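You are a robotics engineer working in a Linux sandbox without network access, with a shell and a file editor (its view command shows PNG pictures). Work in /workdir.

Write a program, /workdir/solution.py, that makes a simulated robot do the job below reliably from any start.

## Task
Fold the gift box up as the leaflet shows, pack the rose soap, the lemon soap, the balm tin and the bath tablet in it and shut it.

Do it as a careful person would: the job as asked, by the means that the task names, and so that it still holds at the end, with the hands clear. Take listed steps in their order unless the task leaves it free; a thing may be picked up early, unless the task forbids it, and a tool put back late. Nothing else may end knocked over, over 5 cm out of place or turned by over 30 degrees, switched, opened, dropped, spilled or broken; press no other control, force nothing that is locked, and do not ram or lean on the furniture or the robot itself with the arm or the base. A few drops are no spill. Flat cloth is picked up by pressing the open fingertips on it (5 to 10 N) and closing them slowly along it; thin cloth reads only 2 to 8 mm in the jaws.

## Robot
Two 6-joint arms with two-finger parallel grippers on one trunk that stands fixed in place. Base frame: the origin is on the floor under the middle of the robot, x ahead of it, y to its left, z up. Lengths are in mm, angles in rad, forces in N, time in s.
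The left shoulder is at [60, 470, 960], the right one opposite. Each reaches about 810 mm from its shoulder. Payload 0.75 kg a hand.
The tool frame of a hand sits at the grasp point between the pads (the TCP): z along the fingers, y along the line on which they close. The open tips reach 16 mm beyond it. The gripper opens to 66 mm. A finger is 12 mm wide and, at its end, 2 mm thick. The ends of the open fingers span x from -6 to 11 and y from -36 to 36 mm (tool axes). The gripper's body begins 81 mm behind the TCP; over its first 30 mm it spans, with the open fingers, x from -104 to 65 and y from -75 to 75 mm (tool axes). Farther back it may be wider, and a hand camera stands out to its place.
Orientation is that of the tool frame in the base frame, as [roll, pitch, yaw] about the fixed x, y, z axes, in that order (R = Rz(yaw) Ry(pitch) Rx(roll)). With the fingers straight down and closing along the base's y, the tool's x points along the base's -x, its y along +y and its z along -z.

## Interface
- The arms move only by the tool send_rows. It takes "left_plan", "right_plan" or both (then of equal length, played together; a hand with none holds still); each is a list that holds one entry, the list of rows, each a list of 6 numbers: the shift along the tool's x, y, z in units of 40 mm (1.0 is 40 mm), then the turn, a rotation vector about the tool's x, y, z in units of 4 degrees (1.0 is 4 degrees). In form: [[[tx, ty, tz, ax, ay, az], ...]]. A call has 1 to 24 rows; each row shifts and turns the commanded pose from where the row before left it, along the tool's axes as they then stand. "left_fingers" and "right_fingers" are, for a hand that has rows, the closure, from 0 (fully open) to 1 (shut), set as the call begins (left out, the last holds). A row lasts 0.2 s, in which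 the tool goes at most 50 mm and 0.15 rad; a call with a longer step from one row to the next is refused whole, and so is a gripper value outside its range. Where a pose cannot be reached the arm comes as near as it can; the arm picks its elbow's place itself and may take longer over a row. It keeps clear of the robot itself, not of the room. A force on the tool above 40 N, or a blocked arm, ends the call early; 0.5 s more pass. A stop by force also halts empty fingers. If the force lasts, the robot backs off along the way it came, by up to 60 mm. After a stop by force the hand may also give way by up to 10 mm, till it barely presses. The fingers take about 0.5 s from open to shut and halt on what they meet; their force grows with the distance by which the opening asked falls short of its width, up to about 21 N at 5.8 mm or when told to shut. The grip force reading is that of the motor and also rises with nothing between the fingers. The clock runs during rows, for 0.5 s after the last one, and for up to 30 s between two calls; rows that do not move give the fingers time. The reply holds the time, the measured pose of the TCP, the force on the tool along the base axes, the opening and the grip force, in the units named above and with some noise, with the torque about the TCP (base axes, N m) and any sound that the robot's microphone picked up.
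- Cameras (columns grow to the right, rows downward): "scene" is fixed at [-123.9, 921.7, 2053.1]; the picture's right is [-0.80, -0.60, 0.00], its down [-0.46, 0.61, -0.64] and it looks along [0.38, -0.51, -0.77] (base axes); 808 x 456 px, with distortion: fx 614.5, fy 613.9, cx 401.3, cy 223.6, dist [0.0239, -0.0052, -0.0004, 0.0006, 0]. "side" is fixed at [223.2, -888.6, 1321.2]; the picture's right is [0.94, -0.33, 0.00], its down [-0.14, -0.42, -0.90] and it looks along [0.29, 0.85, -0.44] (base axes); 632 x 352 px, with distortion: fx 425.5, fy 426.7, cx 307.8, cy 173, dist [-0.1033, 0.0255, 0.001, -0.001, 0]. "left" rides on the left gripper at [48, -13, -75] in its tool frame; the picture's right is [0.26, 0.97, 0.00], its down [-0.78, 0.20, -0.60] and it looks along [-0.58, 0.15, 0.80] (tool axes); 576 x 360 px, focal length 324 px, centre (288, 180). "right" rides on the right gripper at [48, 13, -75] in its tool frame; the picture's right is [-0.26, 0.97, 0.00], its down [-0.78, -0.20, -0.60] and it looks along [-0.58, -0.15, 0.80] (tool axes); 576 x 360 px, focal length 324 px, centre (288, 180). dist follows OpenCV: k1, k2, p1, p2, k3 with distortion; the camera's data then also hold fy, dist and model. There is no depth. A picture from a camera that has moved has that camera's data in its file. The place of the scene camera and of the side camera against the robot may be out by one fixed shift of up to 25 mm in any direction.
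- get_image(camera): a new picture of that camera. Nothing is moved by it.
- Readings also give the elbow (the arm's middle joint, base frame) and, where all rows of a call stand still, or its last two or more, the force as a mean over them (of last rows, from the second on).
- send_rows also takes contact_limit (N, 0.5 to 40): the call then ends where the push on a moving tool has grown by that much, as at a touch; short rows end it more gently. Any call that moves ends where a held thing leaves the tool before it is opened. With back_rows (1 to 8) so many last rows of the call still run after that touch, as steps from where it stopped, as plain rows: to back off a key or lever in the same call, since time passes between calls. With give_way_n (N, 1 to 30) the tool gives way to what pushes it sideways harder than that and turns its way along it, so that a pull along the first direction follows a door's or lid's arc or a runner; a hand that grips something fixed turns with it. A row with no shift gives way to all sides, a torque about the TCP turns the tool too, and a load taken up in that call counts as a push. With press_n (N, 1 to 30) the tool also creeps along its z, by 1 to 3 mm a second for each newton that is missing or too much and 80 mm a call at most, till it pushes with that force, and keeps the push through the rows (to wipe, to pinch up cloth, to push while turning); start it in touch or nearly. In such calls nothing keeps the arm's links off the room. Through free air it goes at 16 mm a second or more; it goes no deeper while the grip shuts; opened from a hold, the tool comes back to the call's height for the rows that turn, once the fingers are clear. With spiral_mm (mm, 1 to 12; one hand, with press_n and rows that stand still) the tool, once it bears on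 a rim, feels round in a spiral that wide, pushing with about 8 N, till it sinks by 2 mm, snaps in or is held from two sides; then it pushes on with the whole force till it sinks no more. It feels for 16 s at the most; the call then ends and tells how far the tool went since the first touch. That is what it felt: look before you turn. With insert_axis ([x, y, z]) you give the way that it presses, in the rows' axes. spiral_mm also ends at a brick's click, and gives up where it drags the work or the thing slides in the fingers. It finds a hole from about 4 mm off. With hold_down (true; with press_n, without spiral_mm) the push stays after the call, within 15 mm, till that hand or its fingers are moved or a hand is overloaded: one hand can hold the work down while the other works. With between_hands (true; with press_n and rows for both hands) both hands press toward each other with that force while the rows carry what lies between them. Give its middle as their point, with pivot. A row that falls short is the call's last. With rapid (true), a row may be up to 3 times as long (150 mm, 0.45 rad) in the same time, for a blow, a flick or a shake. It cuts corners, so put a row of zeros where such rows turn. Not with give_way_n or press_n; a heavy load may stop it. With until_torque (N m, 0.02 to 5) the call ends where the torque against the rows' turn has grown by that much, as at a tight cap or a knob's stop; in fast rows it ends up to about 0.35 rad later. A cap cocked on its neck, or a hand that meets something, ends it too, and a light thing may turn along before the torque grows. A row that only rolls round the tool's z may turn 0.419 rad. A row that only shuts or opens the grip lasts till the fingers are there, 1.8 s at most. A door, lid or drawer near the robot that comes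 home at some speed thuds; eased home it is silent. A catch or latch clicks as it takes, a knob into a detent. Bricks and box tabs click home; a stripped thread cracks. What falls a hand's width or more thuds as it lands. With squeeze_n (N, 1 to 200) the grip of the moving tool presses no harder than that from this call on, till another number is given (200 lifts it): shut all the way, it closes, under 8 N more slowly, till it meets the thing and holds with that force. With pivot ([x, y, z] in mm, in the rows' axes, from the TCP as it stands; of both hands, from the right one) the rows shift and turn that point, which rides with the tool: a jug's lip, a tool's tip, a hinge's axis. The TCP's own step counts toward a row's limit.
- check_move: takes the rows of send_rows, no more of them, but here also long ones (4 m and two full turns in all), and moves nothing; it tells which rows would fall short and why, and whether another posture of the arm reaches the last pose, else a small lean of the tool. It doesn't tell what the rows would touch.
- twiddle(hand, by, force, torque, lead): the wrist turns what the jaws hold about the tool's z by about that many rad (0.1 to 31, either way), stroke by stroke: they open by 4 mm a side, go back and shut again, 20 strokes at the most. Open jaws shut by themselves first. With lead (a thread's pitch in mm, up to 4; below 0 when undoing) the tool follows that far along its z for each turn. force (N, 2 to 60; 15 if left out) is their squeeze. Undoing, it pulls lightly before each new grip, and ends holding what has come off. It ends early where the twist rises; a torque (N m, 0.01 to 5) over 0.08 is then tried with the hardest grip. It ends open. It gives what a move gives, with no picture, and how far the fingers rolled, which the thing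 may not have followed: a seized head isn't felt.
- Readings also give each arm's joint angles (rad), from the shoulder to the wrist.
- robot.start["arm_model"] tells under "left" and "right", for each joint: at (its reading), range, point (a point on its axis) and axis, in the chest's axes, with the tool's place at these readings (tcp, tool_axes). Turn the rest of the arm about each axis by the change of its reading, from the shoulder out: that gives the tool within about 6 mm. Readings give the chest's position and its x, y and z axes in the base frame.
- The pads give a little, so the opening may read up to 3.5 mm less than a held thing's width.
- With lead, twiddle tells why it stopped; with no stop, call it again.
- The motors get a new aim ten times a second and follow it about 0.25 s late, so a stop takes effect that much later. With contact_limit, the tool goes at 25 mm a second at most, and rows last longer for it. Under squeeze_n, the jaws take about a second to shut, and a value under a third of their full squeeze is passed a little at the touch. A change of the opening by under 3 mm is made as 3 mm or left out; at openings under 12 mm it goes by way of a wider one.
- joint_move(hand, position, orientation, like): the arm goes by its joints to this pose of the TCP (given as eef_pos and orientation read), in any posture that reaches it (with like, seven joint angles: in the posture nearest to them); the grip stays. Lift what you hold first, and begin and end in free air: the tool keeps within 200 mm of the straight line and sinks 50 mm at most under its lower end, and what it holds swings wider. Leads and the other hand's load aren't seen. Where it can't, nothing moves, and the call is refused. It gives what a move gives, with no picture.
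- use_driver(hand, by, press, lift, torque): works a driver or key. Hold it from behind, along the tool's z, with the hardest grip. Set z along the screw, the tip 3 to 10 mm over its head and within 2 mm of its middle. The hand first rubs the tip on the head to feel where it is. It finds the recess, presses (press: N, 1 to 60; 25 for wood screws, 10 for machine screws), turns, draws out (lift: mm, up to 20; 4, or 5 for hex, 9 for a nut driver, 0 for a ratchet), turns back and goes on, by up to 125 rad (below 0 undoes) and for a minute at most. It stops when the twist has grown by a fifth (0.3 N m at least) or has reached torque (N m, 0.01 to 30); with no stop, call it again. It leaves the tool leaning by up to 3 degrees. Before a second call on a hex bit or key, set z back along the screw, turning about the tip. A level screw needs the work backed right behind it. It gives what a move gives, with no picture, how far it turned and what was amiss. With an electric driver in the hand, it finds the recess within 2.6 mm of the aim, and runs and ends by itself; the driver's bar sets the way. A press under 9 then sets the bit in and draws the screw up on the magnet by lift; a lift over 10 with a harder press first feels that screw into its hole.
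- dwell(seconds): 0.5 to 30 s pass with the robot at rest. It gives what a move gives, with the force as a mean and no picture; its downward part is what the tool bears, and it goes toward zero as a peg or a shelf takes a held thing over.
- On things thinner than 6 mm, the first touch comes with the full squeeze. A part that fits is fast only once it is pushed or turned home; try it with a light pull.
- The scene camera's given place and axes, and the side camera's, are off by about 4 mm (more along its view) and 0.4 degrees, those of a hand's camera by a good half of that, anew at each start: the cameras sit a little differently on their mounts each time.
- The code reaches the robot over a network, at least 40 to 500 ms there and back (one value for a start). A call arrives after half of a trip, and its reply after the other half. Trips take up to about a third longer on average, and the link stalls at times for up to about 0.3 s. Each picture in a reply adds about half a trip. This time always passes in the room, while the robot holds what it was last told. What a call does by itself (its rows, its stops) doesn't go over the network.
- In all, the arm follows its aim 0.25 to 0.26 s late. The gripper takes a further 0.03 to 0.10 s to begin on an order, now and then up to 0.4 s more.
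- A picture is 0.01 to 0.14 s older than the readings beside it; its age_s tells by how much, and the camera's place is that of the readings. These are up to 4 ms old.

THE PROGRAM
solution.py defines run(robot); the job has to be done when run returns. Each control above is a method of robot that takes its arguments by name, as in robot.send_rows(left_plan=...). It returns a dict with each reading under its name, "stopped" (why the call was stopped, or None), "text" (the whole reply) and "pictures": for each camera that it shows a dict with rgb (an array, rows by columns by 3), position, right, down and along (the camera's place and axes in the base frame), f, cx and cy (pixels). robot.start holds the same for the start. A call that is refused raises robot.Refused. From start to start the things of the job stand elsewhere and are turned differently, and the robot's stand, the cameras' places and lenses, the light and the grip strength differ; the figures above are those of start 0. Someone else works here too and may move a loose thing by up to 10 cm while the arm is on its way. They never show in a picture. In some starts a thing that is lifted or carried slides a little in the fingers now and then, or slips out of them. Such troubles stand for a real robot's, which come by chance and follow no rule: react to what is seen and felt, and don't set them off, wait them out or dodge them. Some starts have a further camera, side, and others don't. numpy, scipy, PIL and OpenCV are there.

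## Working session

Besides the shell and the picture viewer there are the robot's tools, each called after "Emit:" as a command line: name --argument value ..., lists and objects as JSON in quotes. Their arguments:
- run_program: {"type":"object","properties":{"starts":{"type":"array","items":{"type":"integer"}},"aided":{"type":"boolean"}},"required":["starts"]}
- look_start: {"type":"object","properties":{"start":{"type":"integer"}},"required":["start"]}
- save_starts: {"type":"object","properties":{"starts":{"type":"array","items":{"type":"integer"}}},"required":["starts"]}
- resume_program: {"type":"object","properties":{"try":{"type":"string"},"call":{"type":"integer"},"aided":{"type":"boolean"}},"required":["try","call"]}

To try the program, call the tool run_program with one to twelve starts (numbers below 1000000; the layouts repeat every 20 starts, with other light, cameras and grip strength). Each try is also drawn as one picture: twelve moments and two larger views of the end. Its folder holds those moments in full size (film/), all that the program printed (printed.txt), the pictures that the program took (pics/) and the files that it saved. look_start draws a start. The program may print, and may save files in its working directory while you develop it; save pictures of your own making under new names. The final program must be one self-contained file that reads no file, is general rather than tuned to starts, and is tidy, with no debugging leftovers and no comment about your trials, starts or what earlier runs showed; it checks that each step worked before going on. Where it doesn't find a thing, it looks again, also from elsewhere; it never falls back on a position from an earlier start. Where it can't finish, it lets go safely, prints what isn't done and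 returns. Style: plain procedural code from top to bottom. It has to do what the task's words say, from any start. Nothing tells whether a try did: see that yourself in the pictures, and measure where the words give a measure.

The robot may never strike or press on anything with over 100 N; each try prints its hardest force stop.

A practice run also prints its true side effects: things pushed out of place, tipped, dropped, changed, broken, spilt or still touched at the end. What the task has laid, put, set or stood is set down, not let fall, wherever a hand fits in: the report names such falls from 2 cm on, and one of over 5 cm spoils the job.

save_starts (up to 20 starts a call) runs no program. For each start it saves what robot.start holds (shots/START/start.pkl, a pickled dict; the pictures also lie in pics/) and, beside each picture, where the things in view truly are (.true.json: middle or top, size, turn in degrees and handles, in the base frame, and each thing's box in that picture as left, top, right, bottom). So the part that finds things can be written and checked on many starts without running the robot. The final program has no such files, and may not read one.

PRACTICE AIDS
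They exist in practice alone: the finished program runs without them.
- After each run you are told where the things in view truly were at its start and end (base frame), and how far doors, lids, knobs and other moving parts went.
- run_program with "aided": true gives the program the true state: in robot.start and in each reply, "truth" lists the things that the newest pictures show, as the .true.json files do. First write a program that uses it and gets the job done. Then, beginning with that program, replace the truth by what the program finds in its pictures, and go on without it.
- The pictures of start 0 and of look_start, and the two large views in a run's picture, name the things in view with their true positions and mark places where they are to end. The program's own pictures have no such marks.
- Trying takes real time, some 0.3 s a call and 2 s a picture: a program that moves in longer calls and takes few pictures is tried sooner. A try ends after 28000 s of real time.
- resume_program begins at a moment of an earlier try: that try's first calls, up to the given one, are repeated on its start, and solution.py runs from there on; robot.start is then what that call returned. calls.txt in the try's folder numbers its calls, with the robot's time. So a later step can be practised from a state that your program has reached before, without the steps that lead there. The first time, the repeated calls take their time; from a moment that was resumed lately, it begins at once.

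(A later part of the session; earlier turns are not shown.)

```bash
cd /workdir && ls . src dev && wc -l src/*.py dev/ops3.py dev/lib3.py && cat src/1_core.py
```

```text
.:
__pycache__
dev
pics
runs
shots
solution.py
src
start0
v

dev:
a1.py
a2.py
a3.py
a4.py
a5.py
a6.py
a7.py
b.sh
base0.py
base1.py
cal12.pkl
cal5.pkl
camfits.pkl
dbg.py
dry.py
fake.py
fingers.pkl
fr.py
k2.py
kin.py
lagdata.pkl
lib2.py
lib3.py
load.py
m.py
mk.sh
mont.py
o.sh
off.py
ops2.py
ops3.py
ops3_old.py
orth2.py
orth3.py
ortho.py
outline.py
t1.py
t2.py
t3.py
t4.py
vfit.py
vis.py

src:
1_core.py
2_vision.py
3_survey.py
4_things.py
5_fold.py
  253 src/1_core.py
  345 src/2_vision.py
   77 src/3_survey.py
   53 src/4_things.py
  211 src/5_fold.py
  213 dev/ops3.py
  118 dev/lib3.py
 1270 total
"""Fold the gift box as its leaflet shows, pack the four toiletries in it and shut it.

One Kalman filter holds the arms' and cameras' errors, the box's place and the angle of every crease.
It is fed by matching a model of the card to pictures. All folding moves are given in the box's frame:
origin on the counter under the middle of the base, y toward the front wall, x away from the robot.
Lengths are in mm, forces in N, crease and tool angles in degrees.
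"""
from types import SimpleNamespace

import cv2
import numpy as np
from scipy.spatial.transform import Rotation

HANDS = ('left', 'right')
OTHER = {'left': 'right', 'right': 'left'}
SIDE = {'left': 1, 'right': -1}
X, Y, Z = np.eye(3)
NONE = np.zeros(3)
world = SimpleNamespace()


class Failed(Exception):
    """A step did not work."""


# ---------------------------------------------------------------- geometry

def rot(vector):
    return cv2.Rodrigues(np.array(vector, float))[0]


def rotvec(R):
    return Rotation.from_matrix(R).as_rotvec()


def turn(axis, degrees):
    return rot(np.radians(degrees) * axis)


def aim(heading, tilt, roll=0):
    """Fingers down, swung by tilt toward heading, then rolled about themselves."""
    return turn(Z, heading) @ turn(Y, 180 - tilt) @ turn(Z, roll)


def unit(degrees):
    return np.array([np.cos(np.radians(degrees)), np.sin(np.radians(degrees))])


# ---------------------------------------------------------------- the arms

JOINT_AXES = np.array([-Z, Y, Y, -Z, Y, -Z])
REAL_JOINTS = [0, 1, 3, 4, 5, 6]
STIFFNESS = np.array([56, 245, 160, 48, 80, 32])              # N m per rad
SAG = np.array([0, 2.8, 2.8, 9, 5, 0]) / 1000                 # rad per N m of weight
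FRICTION = np.array([5.1, 2.5, 3.3, 2, 3, 5.5]) / 1000        # rad by which a moving joint trails
LOAD_FRICTION = np.array([0, 1.4, 1.7, 4, 0, 0]) / 1000       # and more per N m of weight
FULL_WIDTH = 66
TIP = 17


def read_pose(reply, hand):
    return np.array(reply[hand + '_eef_pos'], float), Rotation.from_euler('xyz', reply[hand + '_orientation']).as_matrix()


def picture_axes(picture):
    return np.array([picture['right'], picture['down'], picture['along']], float).T


def new_arm(start, hand):
    model = start['arm_model'][hand]
    points = np.array([model['point'][i] for i in REAL_JOINTS] + [model['tcp']])
    points[0] = points[1]
    R, links, limits = np.eye(3), [], []
    for axis, i, link in zip(JOINT_AXES, REAL_JOINTS, np.diff(points, axis=0)):
        sense = np.sign(R @ axis @ model['axis'][i])
        R = R @ rot(axis * sense * model['at'][i])
        links.append(R.T @ link)
        limits.append(sorted(sense * np.array(model['range'][i])))
    p, R = read_pose(start, hand)
    picture = start['pictures'][hand]
    arm = SimpleNamespace(shoulder=points[0] + start['chest position'], links=np.array(links), limits=np.array(limits),
                          camera_place=R.T @ (picture['position'] - p), camera_axes=R.T @ picture_axes(picture),
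                          sent=(p, R), wanted=(p, R), force=NONE, drift=np.zeros(6), width=FULL_WIDTH)
    arm.q = inverse(arm, p, R)[0]
    return arm


def forward(arm, q):
    """The tool's place and axes, and each joint's place and axis."""
    R, p, points, axes = np.eye(3), arm.shoulder, [], []
    for angle, axis, link in zip(q, JOINT_AXES, arm.links):
        points.append(p)
        axes.append(R @ axis)
        R = R @ rot(axis * angle)
        p = p + R @ link
    return p, R, np.array(points), np.array(axes)


def inverse(arm, p, R):
    """Joint angles for a tool pose, and how much room they leave (below zero: out of reach)."""
    upper, fore = np.linalg.norm(arm.links[1]), arm.links[2, 2] + arm.links[3, 2]
    wrist = p - R[:, 2] * (arm.links[4, 2] + arm.links[5, 2]) - arm.shoulder
    span = np.linalg.norm(wrist)
    bend = np.arccos(np.clip((span ** 2 - upper ** 2 - fore ** 2) / (2 * upper * fore), -1, 1))
    lean = np.arccos(wrist[2] / span) - np.arctan2(fore * np.sin(bend), upper + fore * np.cos(bend))
    crank = np.arctan2(arm.links[1, 0], arm.links[1, 2])
    waist = -np.arctan2(wrist[1], wrist[0])
    M = rot(-Y * (lean + bend)) @ rot(Z * waist) @ R
    q = np.array([waist, lean - crank, bend + crank,
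                  -np.arctan2(M[1, 2], M[0, 2]), np.arccos(np.clip(M[2, 2], -1, 1)), -np.arctan2(M[2, 1], -M[2, 0])])
    return q, min((q - arm.limits[:, 0]).min(), (arm.limits[:, 1] - q).min(), q[4] - 0.15, (upper + fore - span - 4) / 150)


def true_pose(hand, q, state=None):
    """Where the tool really is when the motors stand at q."""
    state = world.state if state is None else state
    error = state[PART[hand]]
    p, R = forward(world.arms[hand], q + error[:6] + state[PART['sway']])[:2]
    return p + error[6:9], R


def motor_angles(hand, p, R):
    error = world.state[PART[hand]]
    q, room = inverse(world.arms[hand], p - error[6:9], R)
    return q - error[:6], room


def command(arm, q, drift, lever, force):
    """The pose to ask for so that the soft joints come to rest at q and push with force at the tool point lever."""
    p, R, points, axes = forward(arm, q)
    centres = [(points[1] + points[2]) / 2, (points[2] + points[4]) / 2, p + R @ (-15, 0, -90)]
    weight = np.zeros(6)
    for centre, newtons, last in zip(centres, (8.8, 7.8, 8.3), (2, 3, 6)):
        weight[:last] += np.sum(np.cross(centre - points, -newtons * Z) * axes, 1)[:last] / 1000
    push = np.sum(np.cross(p + R @ lever - points, force) * axes, 1) / 1000
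    return forward(arm, q - SAG * weight + drift * (FRICTION + LOAD_FRICTION * np.abs(weight)) + push / STIFFNESS)[:2]


def tip_lever(finger, width):
    """The end of finger -1 or +1, or the middle between both ends (0), in the tool's frame."""
    return np.array([0, finger * width / 2, TIP])


def plan(hand, stops, finger, width, step):
    """Commands that lead a fingertip straight through the stops (place, orientation, force)."""
    arm = world.arms[hand]
    q, drift, opening, force, commands = arm.q, arm.drift, arm.width, arm.force, []
    p, R = true_pose(hand, q)
    p = p + R @ tip_lever(finger, opening)
    for p_end, R_end, force_end in stops:
        q_start, (q_end, room) = q, motor_angles(hand, p_end - R_end @ tip_lever(finger, width), R_end)
        if room < -0.02:
            raise Failed(f'the {hand} hand cannot reach {np.round(p_end)}')
        count = 1 + int(max(np.linalg.norm(p_end - p) / step, np.abs(q_end - q).max() / 0.1, np.linalg.norm(force_end - force) / 6))
        for share in np.linspace(0, 1, count + 1)[1:]:
            opening += np.clip(width - opening, -22, 22)
            lever, blend = tip_lever(finger, opening), q_start + share * (q_end - q_start)
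            R = true_pose(hand, blend)[1]
            straight, room = motor_angles(hand, p + share * (p_end - p) - R @ lever, R)
            q_next = straight if room > -0.02 else blend
            drift, q = np.clip(drift + (q_next - q) / 0.002, -1, 1), q_next
            commands.append(command(arm, q, drift, lever, force + share * (force_end - force)))
        p, force = p_end, force_end
    return commands, dict(q=q, drift=drift, force=force, width=width, wanted=commands[-1])


def rows_for(arm, commands):
    rows, (p, R) = [], arm.sent
    for p_next, R_next in commands:
        swing = rotvec(R.T @ R_next)
        count = 1 + int(max(np.linalg.norm(p_next - p) / 48, np.linalg.norm(swing) / 0.145))
        for i in range(count):
            shift = (R @ rot(swing * i / count)).T @ (p_next - p) / count
            rows.append([*(shift / 40).tolist(), *(np.degrees(swing) / count / 4).tolist()])
        p, R = p_next, R_next
    arm.sent = p, R
    return rows


def play(commands, rest=0, **options):
    """Sends each hand's commands. Tells whether they ran to their end."""
    rows = {hand: rows_for(world.arms[hand], commands[hand]) for hand in commands}
    count = max(map(len, rows.values())) + rest
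    for first in range(0, count, 24):
        plans = {hand + '_plan': [(rows[hand] + [[0] * 6] * count)[first:min(first + 24, count)]] for hand in rows}
        reply = world.reply = world.robot.send_rows(**plans, **options)
        world.clicks += reply['text'].count('click')
        if reply['stopped'] or 'out of reach' in reply['text']:
            for hand in HANDS if reply['stopped'] else rows:
                world.arms[hand].sent = read_pose(reply, hand)
            return False
    return True


def move(hand, stops, finger=0, width=None, step=25, rest=0, brace=None, **options):
    """Leads a fingertip through the stops; the other hand meanwhile goes to the stop brace."""
    width = world.arms[hand].width if width is None else width
    if width != world.arms[hand].width:
        options[hand + '_fingers'] = float(np.clip(1 - width / FULL_WIDTH, 0, 1))
    plans = {hand: plan(hand, stops, finger, width, step)}
    if brace:
        plans[OTHER[hand]] = plan(OTHER[hand], [brace], 0, world.arms[OTHER[hand]].width, step)
    for h in plans:
        vars(world.arms[h]).update(plans[h][1])
    done = play({h: plans[h][0] for h in plans}, rest, **options)
    if not done and 'held thing' in str(world.reply['stopped']):
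        options.pop('squeeze_n', None)
        done = play({h: [world.arms[h].wanted] for h in HANDS}, rest, **options)
    if not done:
        for arm, h in zip(world.arms.values(), HANDS):
            arm.q, arm.force = inverse(arm, *read_pose(world.reply, h))[0], NONE
        raise Failed(f"the {hand} hand was stopped ({world.reply['stopped'] or 'out of reach'})")


def grip(hand, width, rest=3, **options):
    """Sets the opening with the arm at rest and returns what it reads."""
    world.arms[hand].width = width
    play({hand: []}, rest, **{hand + '_fingers': float(np.clip(1 - width / FULL_WIDTH, 0, 1))}, **options)
    return world.reply[hand + '_opening']


def box_frame():
    x, y, z, yaw = world.state[PART['box']]
    return turn(Z, yaw), np.array([x, y, z])


def at(place, R, force=NONE):
    """A stop given in the box's frame."""
    axes, origin = box_frame()
    return origin + axes @ place, axes @ R, axes @ force


def in_box(p):
    axes, origin = box_frame()
    return axes.T @ (p - origin)


def here(hand, shift=NONE, force=NONE):
    """The stop where the hand was last sent, with a shift and a force along the box's axes."""
    p, R = true_pose(hand, world.arms[hand].q)
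    return p + TIP * R[:, 2] + box_frame()[0] @ shift, R, box_frame()[0] @ force


def felt_tip(hand, finger=0):
    """Where a fingertip has got to, in the box's frame."""
    p, R = true_pose(hand, inverse(world.arms[hand], *read_pose(world.reply, hand))[0])
    return in_box(p + R @ tip_lever(finger, world.reply[hand + '_opening']))


def reachable(hand, stop, room=0.03):
    return motor_angles(hand, stop[0] - TIP * stop[1][:, 2], stop[1])[1] > room
```

```bash
cd /workdir && cat src/2_vision.py
```

```text
# ---------------------------------------------------------------- the card

HALF_CARD = 1.5


def mirrored(points):
    return points + [(-x, y) for x, y in reversed(points)]


def blank_panels():
    """Each panel of the flat blank: its parent, a point and the axis of its crease, and its outline."""
    panels = {
        'base': (None, None, None, mirrored([(76.5, -81.5), (76.5, 81.5)])),
        'front': ('base', (0, 81.5), (1, 0), mirrored([(76.5, 81.5), (76.5, 124.6)])),
        'top': ('front', (0, 124.6), (1, 0), mirrored([(73.5, 124.6), (73.5, 131.2)])),
        'inner': ('top', (0, 131.2), (1, 0),
                  mirrored([(73.5, 131.2), (70.5, 171.5), (60, 171.5), (58, 174.3), (27, 174.3), (25, 171.5)])),
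        'back': ('base', (0, -81.5), (-1, 0), mirrored([(76.5, -124.7), (76.5, -81.5)])),
        'lid': ('back', (0, -124.7), (-1, 0), mirrored([(72, -278), (72, -124.7)])),
        'flap': ('lid', (0, -278), (-1, 0), mirrored([(55, -312), (66, -278)])),
    }
    for name, s in (('far', 1), ('near', -1)):
        for part, parent, point, axis, outline in (
                ('', 'base', (s * 76.5, 0), (0, -s), [(76.5, -78.3), (119.5, -78.3), (119.5, 78.3), (76.5, 78.3)]),
                (' front ear', name, (0, 78.3), (1, 0), [(79.5, 78.3), (118, 78.3), (118, 115), (106.5, 133.5), (79.5, 133.5)]),
                (' back ear', name, (0, -78.3), (-1, 0), [(79.5, -129), (106.5, -129), (118, -110), (118, -78.3), (79.5, -78.3)]),
                (' wing', 'lid', (s * 72, 0), (0, -s),
                 [(72, -271), (106.5, -258), (106.5, -170), (99, -154), (90.5, -141), (82, -134), (72, -131)])):
            panels[name + part] = (parent, point, axis, [(s * x, y) for x, y in outline][::s])
    return panels


PANELS = blank_panels()
CREASES = list(PANELS)[1:]
OUTLINES = [np.array(panel[3], float) for panel in PANELS.values()]
SLOTS = [np.array([(s * 24, 72.5), (s * 24, 77.5), (s * 61, 77.5), (s * 61, 72.5)][::s]) for s in (1, -1)]


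def panel_map():
    labels = np.full((2200, 1200), -1, np.int16)
    for label, outline in [*enumerate(OUTLINES), *((-1, slot) for slot in SLOTS)]:
        cv2.fillPoly(labels, [np.round((outline + (150, 340)) * 64).astype(np.int32)], label, shift=4)
    return labels


PANEL_MAP = panel_map()


def panel_at(x, y):
    return PANEL_MAP[np.clip(np.round((y + 340) * 4), 0, 2199).astype(int), np.clip(np.round((x + 150) * 4), 0, 1199).astype(int)]


def outline_samples():
    """Points along every panel's rim: panel, place, outward normal, and whether the rim is cut or creased there."""
    rows = []
    for label, outline in [*enumerate(OUTLINES), *((0, slot) for slot in SLOTS)]:
        for a, b in zip(outline, np.roll(outline, -1, 0)):
            length = np.linalg.norm(b - a)
            normal = np.array([b[1] - a[1], a[0] - b[0]]) / length
            for along in np.arange(2.5, length - 1.5, 3):
                p = a + (b - a) * along / length
                rows.append([label, *p, 0, *normal, 0, panel_at(*(p + normal)) < 0])
    rows = np.array(rows)
    return rows[:, 0].astype(int), rows[:, 1:4], rows[:, 4:7], rows[:, 7] > 0


RIM_PANEL, RIM_POINT, RIM_NORMAL, RIM_CUT = outline_samples()


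def panel_frames(state):
    """The rotations and shifts that take each panel from the flat blank to its place."""
    x, y, z, yaw = state[PART['box']]
    frames = {'base': (turn(Z, yaw), np.array([x, y, z + HALF_CARD]))}
    for name, angle in zip(CREASES, state[PART['creases']]):
        parent, point, axis, _ = PANELS[name]
        (R, t), bend, point = frames[parent], turn(np.array([*axis, 0]), angle), np.array([*point, 0])
        frames[name] = (R @ bend, t + R @ (point - bend @ point))
    return np.array([f[0] for f in frames.values()]), np.array([f[1] for f in frames.values()])


def first_hit(Rs, ts, eye, points):
    """Where the rays from eye through the points first meet card, as a share of the way (inf if nowhere)."""
    nearest = np.full(len(points), np.inf)
    for label, (R, t) in enumerate(zip(Rs, ts)):
        start, way = (eye - t) @ R, (points - eye) @ R
        share = (np.sign(start[2]) * HALF_CARD - start[2]) / np.where(np.abs(way[:, 2]) < 1e-9, 1e-9, way[:, 2])
        hit = (share > 0) & (panel_at(start[0] + share * way[:, 0], start[1] + share * way[:, 1]) == label)
        nearest = np.where(hit, np.minimum(nearest, share), nearest)
    return nearest


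# ---------------------------------------------------------------- the filter

# An arm's part: six joint offsets, the shoulder's shift, the camera's shift and turn on its mount.
# 'sway' is what the joints are off by in one picture only.
PART = dict(left=slice(0, 15), right=slice(15, 30), scene=slice(30, 36), sway=slice(36, 42), box=slice(42, 46), creases=slice(46, 60))
ARM_SPREAD = [0.012, 0.008, 0.006, 0.04, 0.03, 0.04] + [4] * 3 + [3] * 3 + [0.003] * 3
SPREAD = np.array(ARM_SPREAD * 2 + [15] * 3 + [0.008] * 3 + [0.001] * 6 + [50, 50, 15, 10] + [0.5] * 14)
COUNTER_HEIGHT = 840
# Fingertip outlines in the left hand's pictures (px from the front corner), and that corner in the tool's frame.
FINGER_OUTLINE = {-1: np.array([(-31, 3), (0, 0), (-2, 32), (-13, 52)]), 1: np.array([(32, 17.5), (0, 0), (-13.5, 25.5), (-9, 48.5)])}
FINGER_CORNER = np.array([5.4, 35.9, 24.2])


def index(crease):
    return PART['creases'].start + CREASES.index(crease)


def angle(crease):
    return world.state[index(crease)]


def expect(angles, spread=8):
    """Notes that creases should now stand at about these angles."""
    for crease, degrees in angles.items():
        i = index(crease)
        world.state[i], world.cov[i], world.cov[:, i] = degrees, 0, 0
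        world.cov[i, i] = spread ** 2


def unsettle(shift=3, yaw=2, creases=2):
    """Notes that the box has been touched."""
    noise = np.zeros(len(SPREAD))
    noise[PART['box']] = shift, shift, 0.2, yaw
    noise[PART['creases']] = np.where(world.state[PART['creases']] > 8, creases, creases / 2)
    world.cov += np.diag(noise ** 2)


def take_picture(name):
    picture = world.robot.get_image(camera=name)['pictures'][name]
    rgb = cv2.GaussianBlur(np.asarray(picture['rgb'], np.float32), (0, 0), 0.7)
    red, green, blue = cv2.split(rgb)
    shot = SimpleNamespace(name=name, rgb=rgb, light=green, place=np.array(picture['position'], float), axes=picture_axes(picture),
                           teal=(green + blue) / 2 - red - 1.5 * np.maximum(np.abs(green - blue) - 0.15 * green, 0),
                           focal=np.array([picture['f'], picture.get('fy', picture['f'])]), dist=picture.get('dist', [0] * 5),
                           centre=np.array([picture['cx'], picture['cy']]) - 0.5, size=np.array(green.shape[::-1]))
    shot.card = np.where((shot.teal > 0.2 * (green + 8)) & (green > 25), 1, np.where(rgb.min(2) > 90, -1, 0)).astype(np.float32)
    if name in HANDS:
        arm = world.arms[name]
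        R = shot.axes @ arm.camera_axes.T
        shot.q = inverse(arm, shot.place - R @ arm.camera_place, R)[0]
    return shot


def camera_pose(shot, state):
    error = state[PART[shot.name]]
    if shot.name == 'scene':
        return shot.place + error[:3], rot(error[3:]) @ shot.axes
    arm, (p, R) = world.arms[shot.name], true_pose(shot.name, shot.q, state)
    return p + R @ (arm.camera_place + error[9:12]), R @ rot(error[12:]) @ arm.camera_axes


def project(shot, camera, points):
    local = (points - camera[0]) @ camera[1]
    x, y = np.moveaxis(local[..., :2] / np.maximum(local[..., 2:], 5), -1, 0)
    k1, k2, p1, p2, k3 = shot.dist
    r = np.minimum(x * x + y * y, 1.5)
    scale = 1 + k1 * r + k2 * r ** 2 + k3 * r ** 3
    return np.stack([x * scale + 2 * p1 * x * y + p2 * (r + 2 * x * x),
                     y * scale + 2 * p2 * x * y + p1 * (r + 2 * y * y)], -1) * shot.focal + shot.centre


def sample(image, pixels):
    """The image at these pixels, zero outside it."""
    return cv2.remap(image, pixels.astype(np.float32), None, cv2.INTER_LINEAR)


def visible_rim(shot, state):
    """The rim points that should show: panel, place on the blank, pixel, outward normal there, and whether the cut shows."""
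    (Rs, ts), camera = panel_frames(state), camera_pose(shot, state)
    R, t, eye = Rs[RIM_PANEL], ts[RIM_PANEL], camera[0]
    out = np.einsum('nij,nj->ni', R, RIM_NORMAL)
    view = eye - np.einsum('nij,nj->ni', R, RIM_POINT) - t
    distance = np.linalg.norm(view, axis=1)
    facing = np.sum(view * R[:, :, 2], 1) / distance
    flat = RIM_POINT + np.outer(np.sign(facing), HALF_CARD * Z)
    points = np.einsum('nij,nj->ni', R, flat) + t
    pixels = project(shot, camera, points)
    along = project(shot, camera, points + np.cross(R[:, :, 2], out)) - pixels
    normal = along[:, ::-1] * (1, -1) / (np.linalg.norm(along, axis=1)[:, None] + 1e-9)
    gain = np.sum((project(shot, camera, points + out) - pixels) * normal, 1)
    beside = np.clip(2 / (np.abs(gain) + 1e-6), 0.8, 8)[:, None] * out
    cut = RIM_CUT & (np.sum(view * out, 1) * 2 * HALF_CARD * shot.focal[0] / distance ** 2 > 1.5)
    behind = first_hit(Rs, ts, eye, points + beside)
    shown = (np.abs(facing) > 0.12) & (pixels > 5).all(1) & (pixels < shot.size - 6).all(1) & ((points - eye) @ camera[1][:, 2] > 30)
    shown &= (np.minimum(first_hit(Rs, ts, eye, points - beside), behind) > 1 - 1.5 / distance) & (np.isinf(behind) | cut)
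    return RIM_PANEL[shown], flat[shown], pixels[shown], (normal * np.sign(gain)[:, None])[shown], cut[shown]


def match_rim(shot, pixels, normal, cut, reach):
    """How far along each normal the teal ends, and whether it does."""
    offsets = np.arange(-reach - 4, reach + 4.01, 0.5)
    path = pixels[:, None] + offsets[:, None] * normal[:, None]
    teal, light, offsets = sample(shot.teal, path), sample(shot.light, path), offsets[8:-8]

    def off(profile, half_pixels):
        return profile[:, 8 + half_pixels:8 + half_pixels + len(offsets)]

    inside, level = (off(teal, -6) + off(teal, -3)) / 2, (off(light, -6) + off(light, -3)) / 2 + 8
    good = (inside > 0.2 * level) & (off(teal, 3) < 0.55 * inside) & (level > 28)
    good &= np.where(cut[:, None], off(light, 3) > 0.2 * level, off(light, 6) > 0.5 * level)
    score = np.where(good, np.clip((off(teal, -2) - off(teal, 2)) / level, 0, None), 0)
    best = np.argmax(score * (1 - 0.5 * (offsets / (reach + 1)) ** 2), 1)
    near = np.clip(best[:, None] + np.arange(-2, 3), 0, len(offsets) - 1)
    weight = np.take_along_axis(score, near, 1) ** 2 + 1e-9
    return np.sum(weight * offsets[near], 1) / weight.sum(1), score.max(1) > 0.07


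def jacobian(function, state, parts):
    value = function(state)
    J = np.zeros((len(value), len(state)))
    for i in np.concatenate([np.arange(len(state))[PART[part]] for part in parts]):
        nudged = state.copy()
        nudged[i] += 1e-3 * SPREAD[i]
        J[:, i] = (function(nudged) - value) / (1e-3 * SPREAD[i])
    return value, J


def silhouette(shot, state):
    (Rs, ts), camera = panel_frames(state), camera_pose(shot, state)
    mask = np.zeros(shot.light.shape, np.uint8)
    for outline, R, t in zip(OUTLINES, Rs, ts):
        cv2.fillPoly(mask, [np.round(project(shot, camera, outline @ R[:, :2].T + t)).astype(np.int32)], 1)
    return mask


def fit(shot, prior, cov, reach, state=None):
    """Pulls the model onto the card's edges in a picture, from reach pixels away."""
    state, prior_weight = (prior if state is None else state).copy(), np.linalg.inv(cov)
    result = SimpleNamespace(hits=0, share=0, missing=1, score=-np.inf)
    for reach in [*np.geomspace(reach, 3, 2 + int(2.2 * np.log(reach / 3))).round(), 3]:
        panel, flat, pixels, normal, cut = visible_rim(shot, state)
        if len(panel) < 10:
            return result
        offset, found = match_rim(shot, pixels, normal, cut, reach)
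        goal = pixels + offset[:, None] * normal

        def misses(state):
            Rs, ts = panel_frames(state)
            points = np.einsum('nij,nj->ni', Rs[panel], flat) + ts[panel]
            return np.sum((project(shot, camera_pose(shot, state), points) - goal) * normal, 1)

        miss, J = jacobian(misses, state, (shot.name, 'sway', 'box', 'creases'))
        scale, change = max(0.8, reach / 5), np.zeros(len(state))
        for _ in range(5):
            weight = found / (scale ** 2 + (miss + J @ change) ** 2) / 6
            information = J.T @ (weight[:, None] * J) + prior_weight
            change = -np.linalg.solve(information, J.T @ (weight * miss) + prior_weight @ (state - prior))
        state += change
    hit = found & (np.abs(miss + J @ change) < 1.5)
    drawn = silhouette(shot, state)
    missing = np.sum(cv2.erode(drawn, np.ones((7, 7))) * (shot.card < 0))
    extra = np.sum((1 - cv2.dilate(drawn, np.ones((7, 7)))) * (shot.card > 0))
    return SimpleNamespace(state=state, cov=np.linalg.inv(information), hits=hit.sum(), missing=missing / max(drawn.sum(), 1),
                           share=hit.sum() / np.sum(sample(shot.rgb.max(2), pixels[None] - 3 * normal)[0] > 30).clip(1),
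                           panel_hits=np.bincount(panel[hit], minlength=len(PANELS)), score=hit.sum() - (missing + extra) / 60)


def counter_grid(middle, reach, cell):
    """Points on the counter's plane round a place: rows along x, columns along y."""
    steps = np.arange(-reach, reach + 1, cell)
    return middle + np.stack(np.meshgrid(steps, steps, [0], indexing='ij'), -1)[:, :, 0]


def search(shot, state, reach, yaws):
    """The box's place at which its shadow on the counter best covers the teal in a picture."""
    camera, cell = camera_pose(shot, state), 4
    middle = state[PART['box']][:3]
    seen = sample(shot.card, project(shot, camera, counter_grid(middle, reach + 400, cell)))
    best = (-np.inf, state)
    for yaw in yaws:
        turned = state.copy()
        turned[PART['box']] += 0, 0, 0, yaw
        mask = np.zeros((201, 201), np.float32)
        for outline, R, t in zip(OUTLINES, *panel_frames(turned)):
            rays = outline @ R[:, :2].T + t - camera[0]
            shadow = camera[0] + rays * ((middle[2] - camera[0][2]) / np.minimum(rays[:, 2:], -20))
            cv2.fillPoly(mask, [np.round((shadow - middle)[:, 1::-1] / cell + 100).astype(np.int32)], 1)
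        _, score, _, (column, row) = cv2.minMaxLoc(cv2.matchTemplate(seen, mask, cv2.TM_CCORR))
        turned[PART['box']] += row * cell - reach, column * cell - reach, 0, 0
        best = max(best, (score, turned), key=lambda entry: entry[0])
    return best[1]


def forget_sway(hand):
    """Makes room for one picture's own error, which is larger in a hand that presses."""
    sway = PART['sway']
    world.state[sway], world.cov[sway], world.cov[:, sway] = 0, 0, 0
    pressing = hand in HANDS and np.linalg.norm(world.arms[hand].force) > 3
    world.cov[sway, sway] = np.diag((SPREAD[sway] * (5 if pressing else 1)) ** 2)


def trusted(result):
    return result.hits > 30 and result.share > 0.45


def look(name, guesses=({},), reach=16):
    """Takes a picture and learns from it, trying each guess at the creases. Returns None if the card is not made out."""
    shot = take_picture(name)
    forget_sway(name)
    priors = []
    for guess in guesses:
        priors.append(world.state.copy())
        priors[-1][[index(crease) for crease in guess]] = list(guess.values())
    result = max((fit(shot, prior, world.cov, reach) for prior in priors), key=lambda result: result.score)
    if not trusted(result) or result.missing > 0.1:
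        cov = world.cov.copy()
        cov[PART['box'], PART['box']] += np.diag([50, 50, 0, 15]) ** 2
        again = max((fit(shot, prior, cov, 25, search(shot, prior, 140, range(-40, 41, 4))) for prior in priors),
                    key=lambda result: result.score)
        result = again if again.score > result.score + 15 else result
    if not trusted(result):
        return None
    world.state, world.cov, shot.panel_hits = result.state, result.cov, result.panel_hits
    shot.camera = camera_pose(shot, world.state)
    forget_sway(name)
    return shot


def calibrate_mount(hand, shots):
    """Learns how the camera sits on the hand from where the open fingertips show."""
    arm = world.arms[hand]
    light = np.minimum(np.max([shot.light for shot in shots], 0), 130)
    shifts = np.mgrid[-26:26:0.5, -26:26:0.5].reshape(2, -1).T

    def corners(state):
        error = state[PART[hand]]
        camera = arm.camera_place + error[9:12], rot(error[12:]) @ arm.camera_axes
        return project(shots[0], camera, FINGER_CORNER * [(1, -1, 1), (1, 1, 1)]).ravel()

    expected, J = jacobian(corners, world.state, [hand])
    offsets = []
    for finger, corner in zip((-1, 1), expected.reshape(2, 2)):
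        outline, score = corner + FINGER_OUTLINE[finger * SIDE[hand]] * (SIDE[hand], 1), 0
        for a, b in zip(outline, outline[1:]):
            normal = finger * np.array([a[1] - b[1], b[0] - a[0]]) / np.linalg.norm(b - a)
            path = shifts[:, None] + a + np.linspace(0.1, 0.9, 10)[:, None] * (b - a)
            score = score + np.sum(sample(light, path + 1.2 * normal) - sample(light, path - 1.2 * normal), 1)
        offsets.extend(shifts[np.argmax(score)])
    spread = J @ world.cov @ J.T + 0.8 ** 2 * np.eye(4)
    if offsets @ np.linalg.solve(spread, offsets) < 30:
        gain = world.cov @ J.T @ np.linalg.inv(spread)
        world.state, world.cov = world.state + gain @ offsets, world.cov - gain @ J @ world.cov
```

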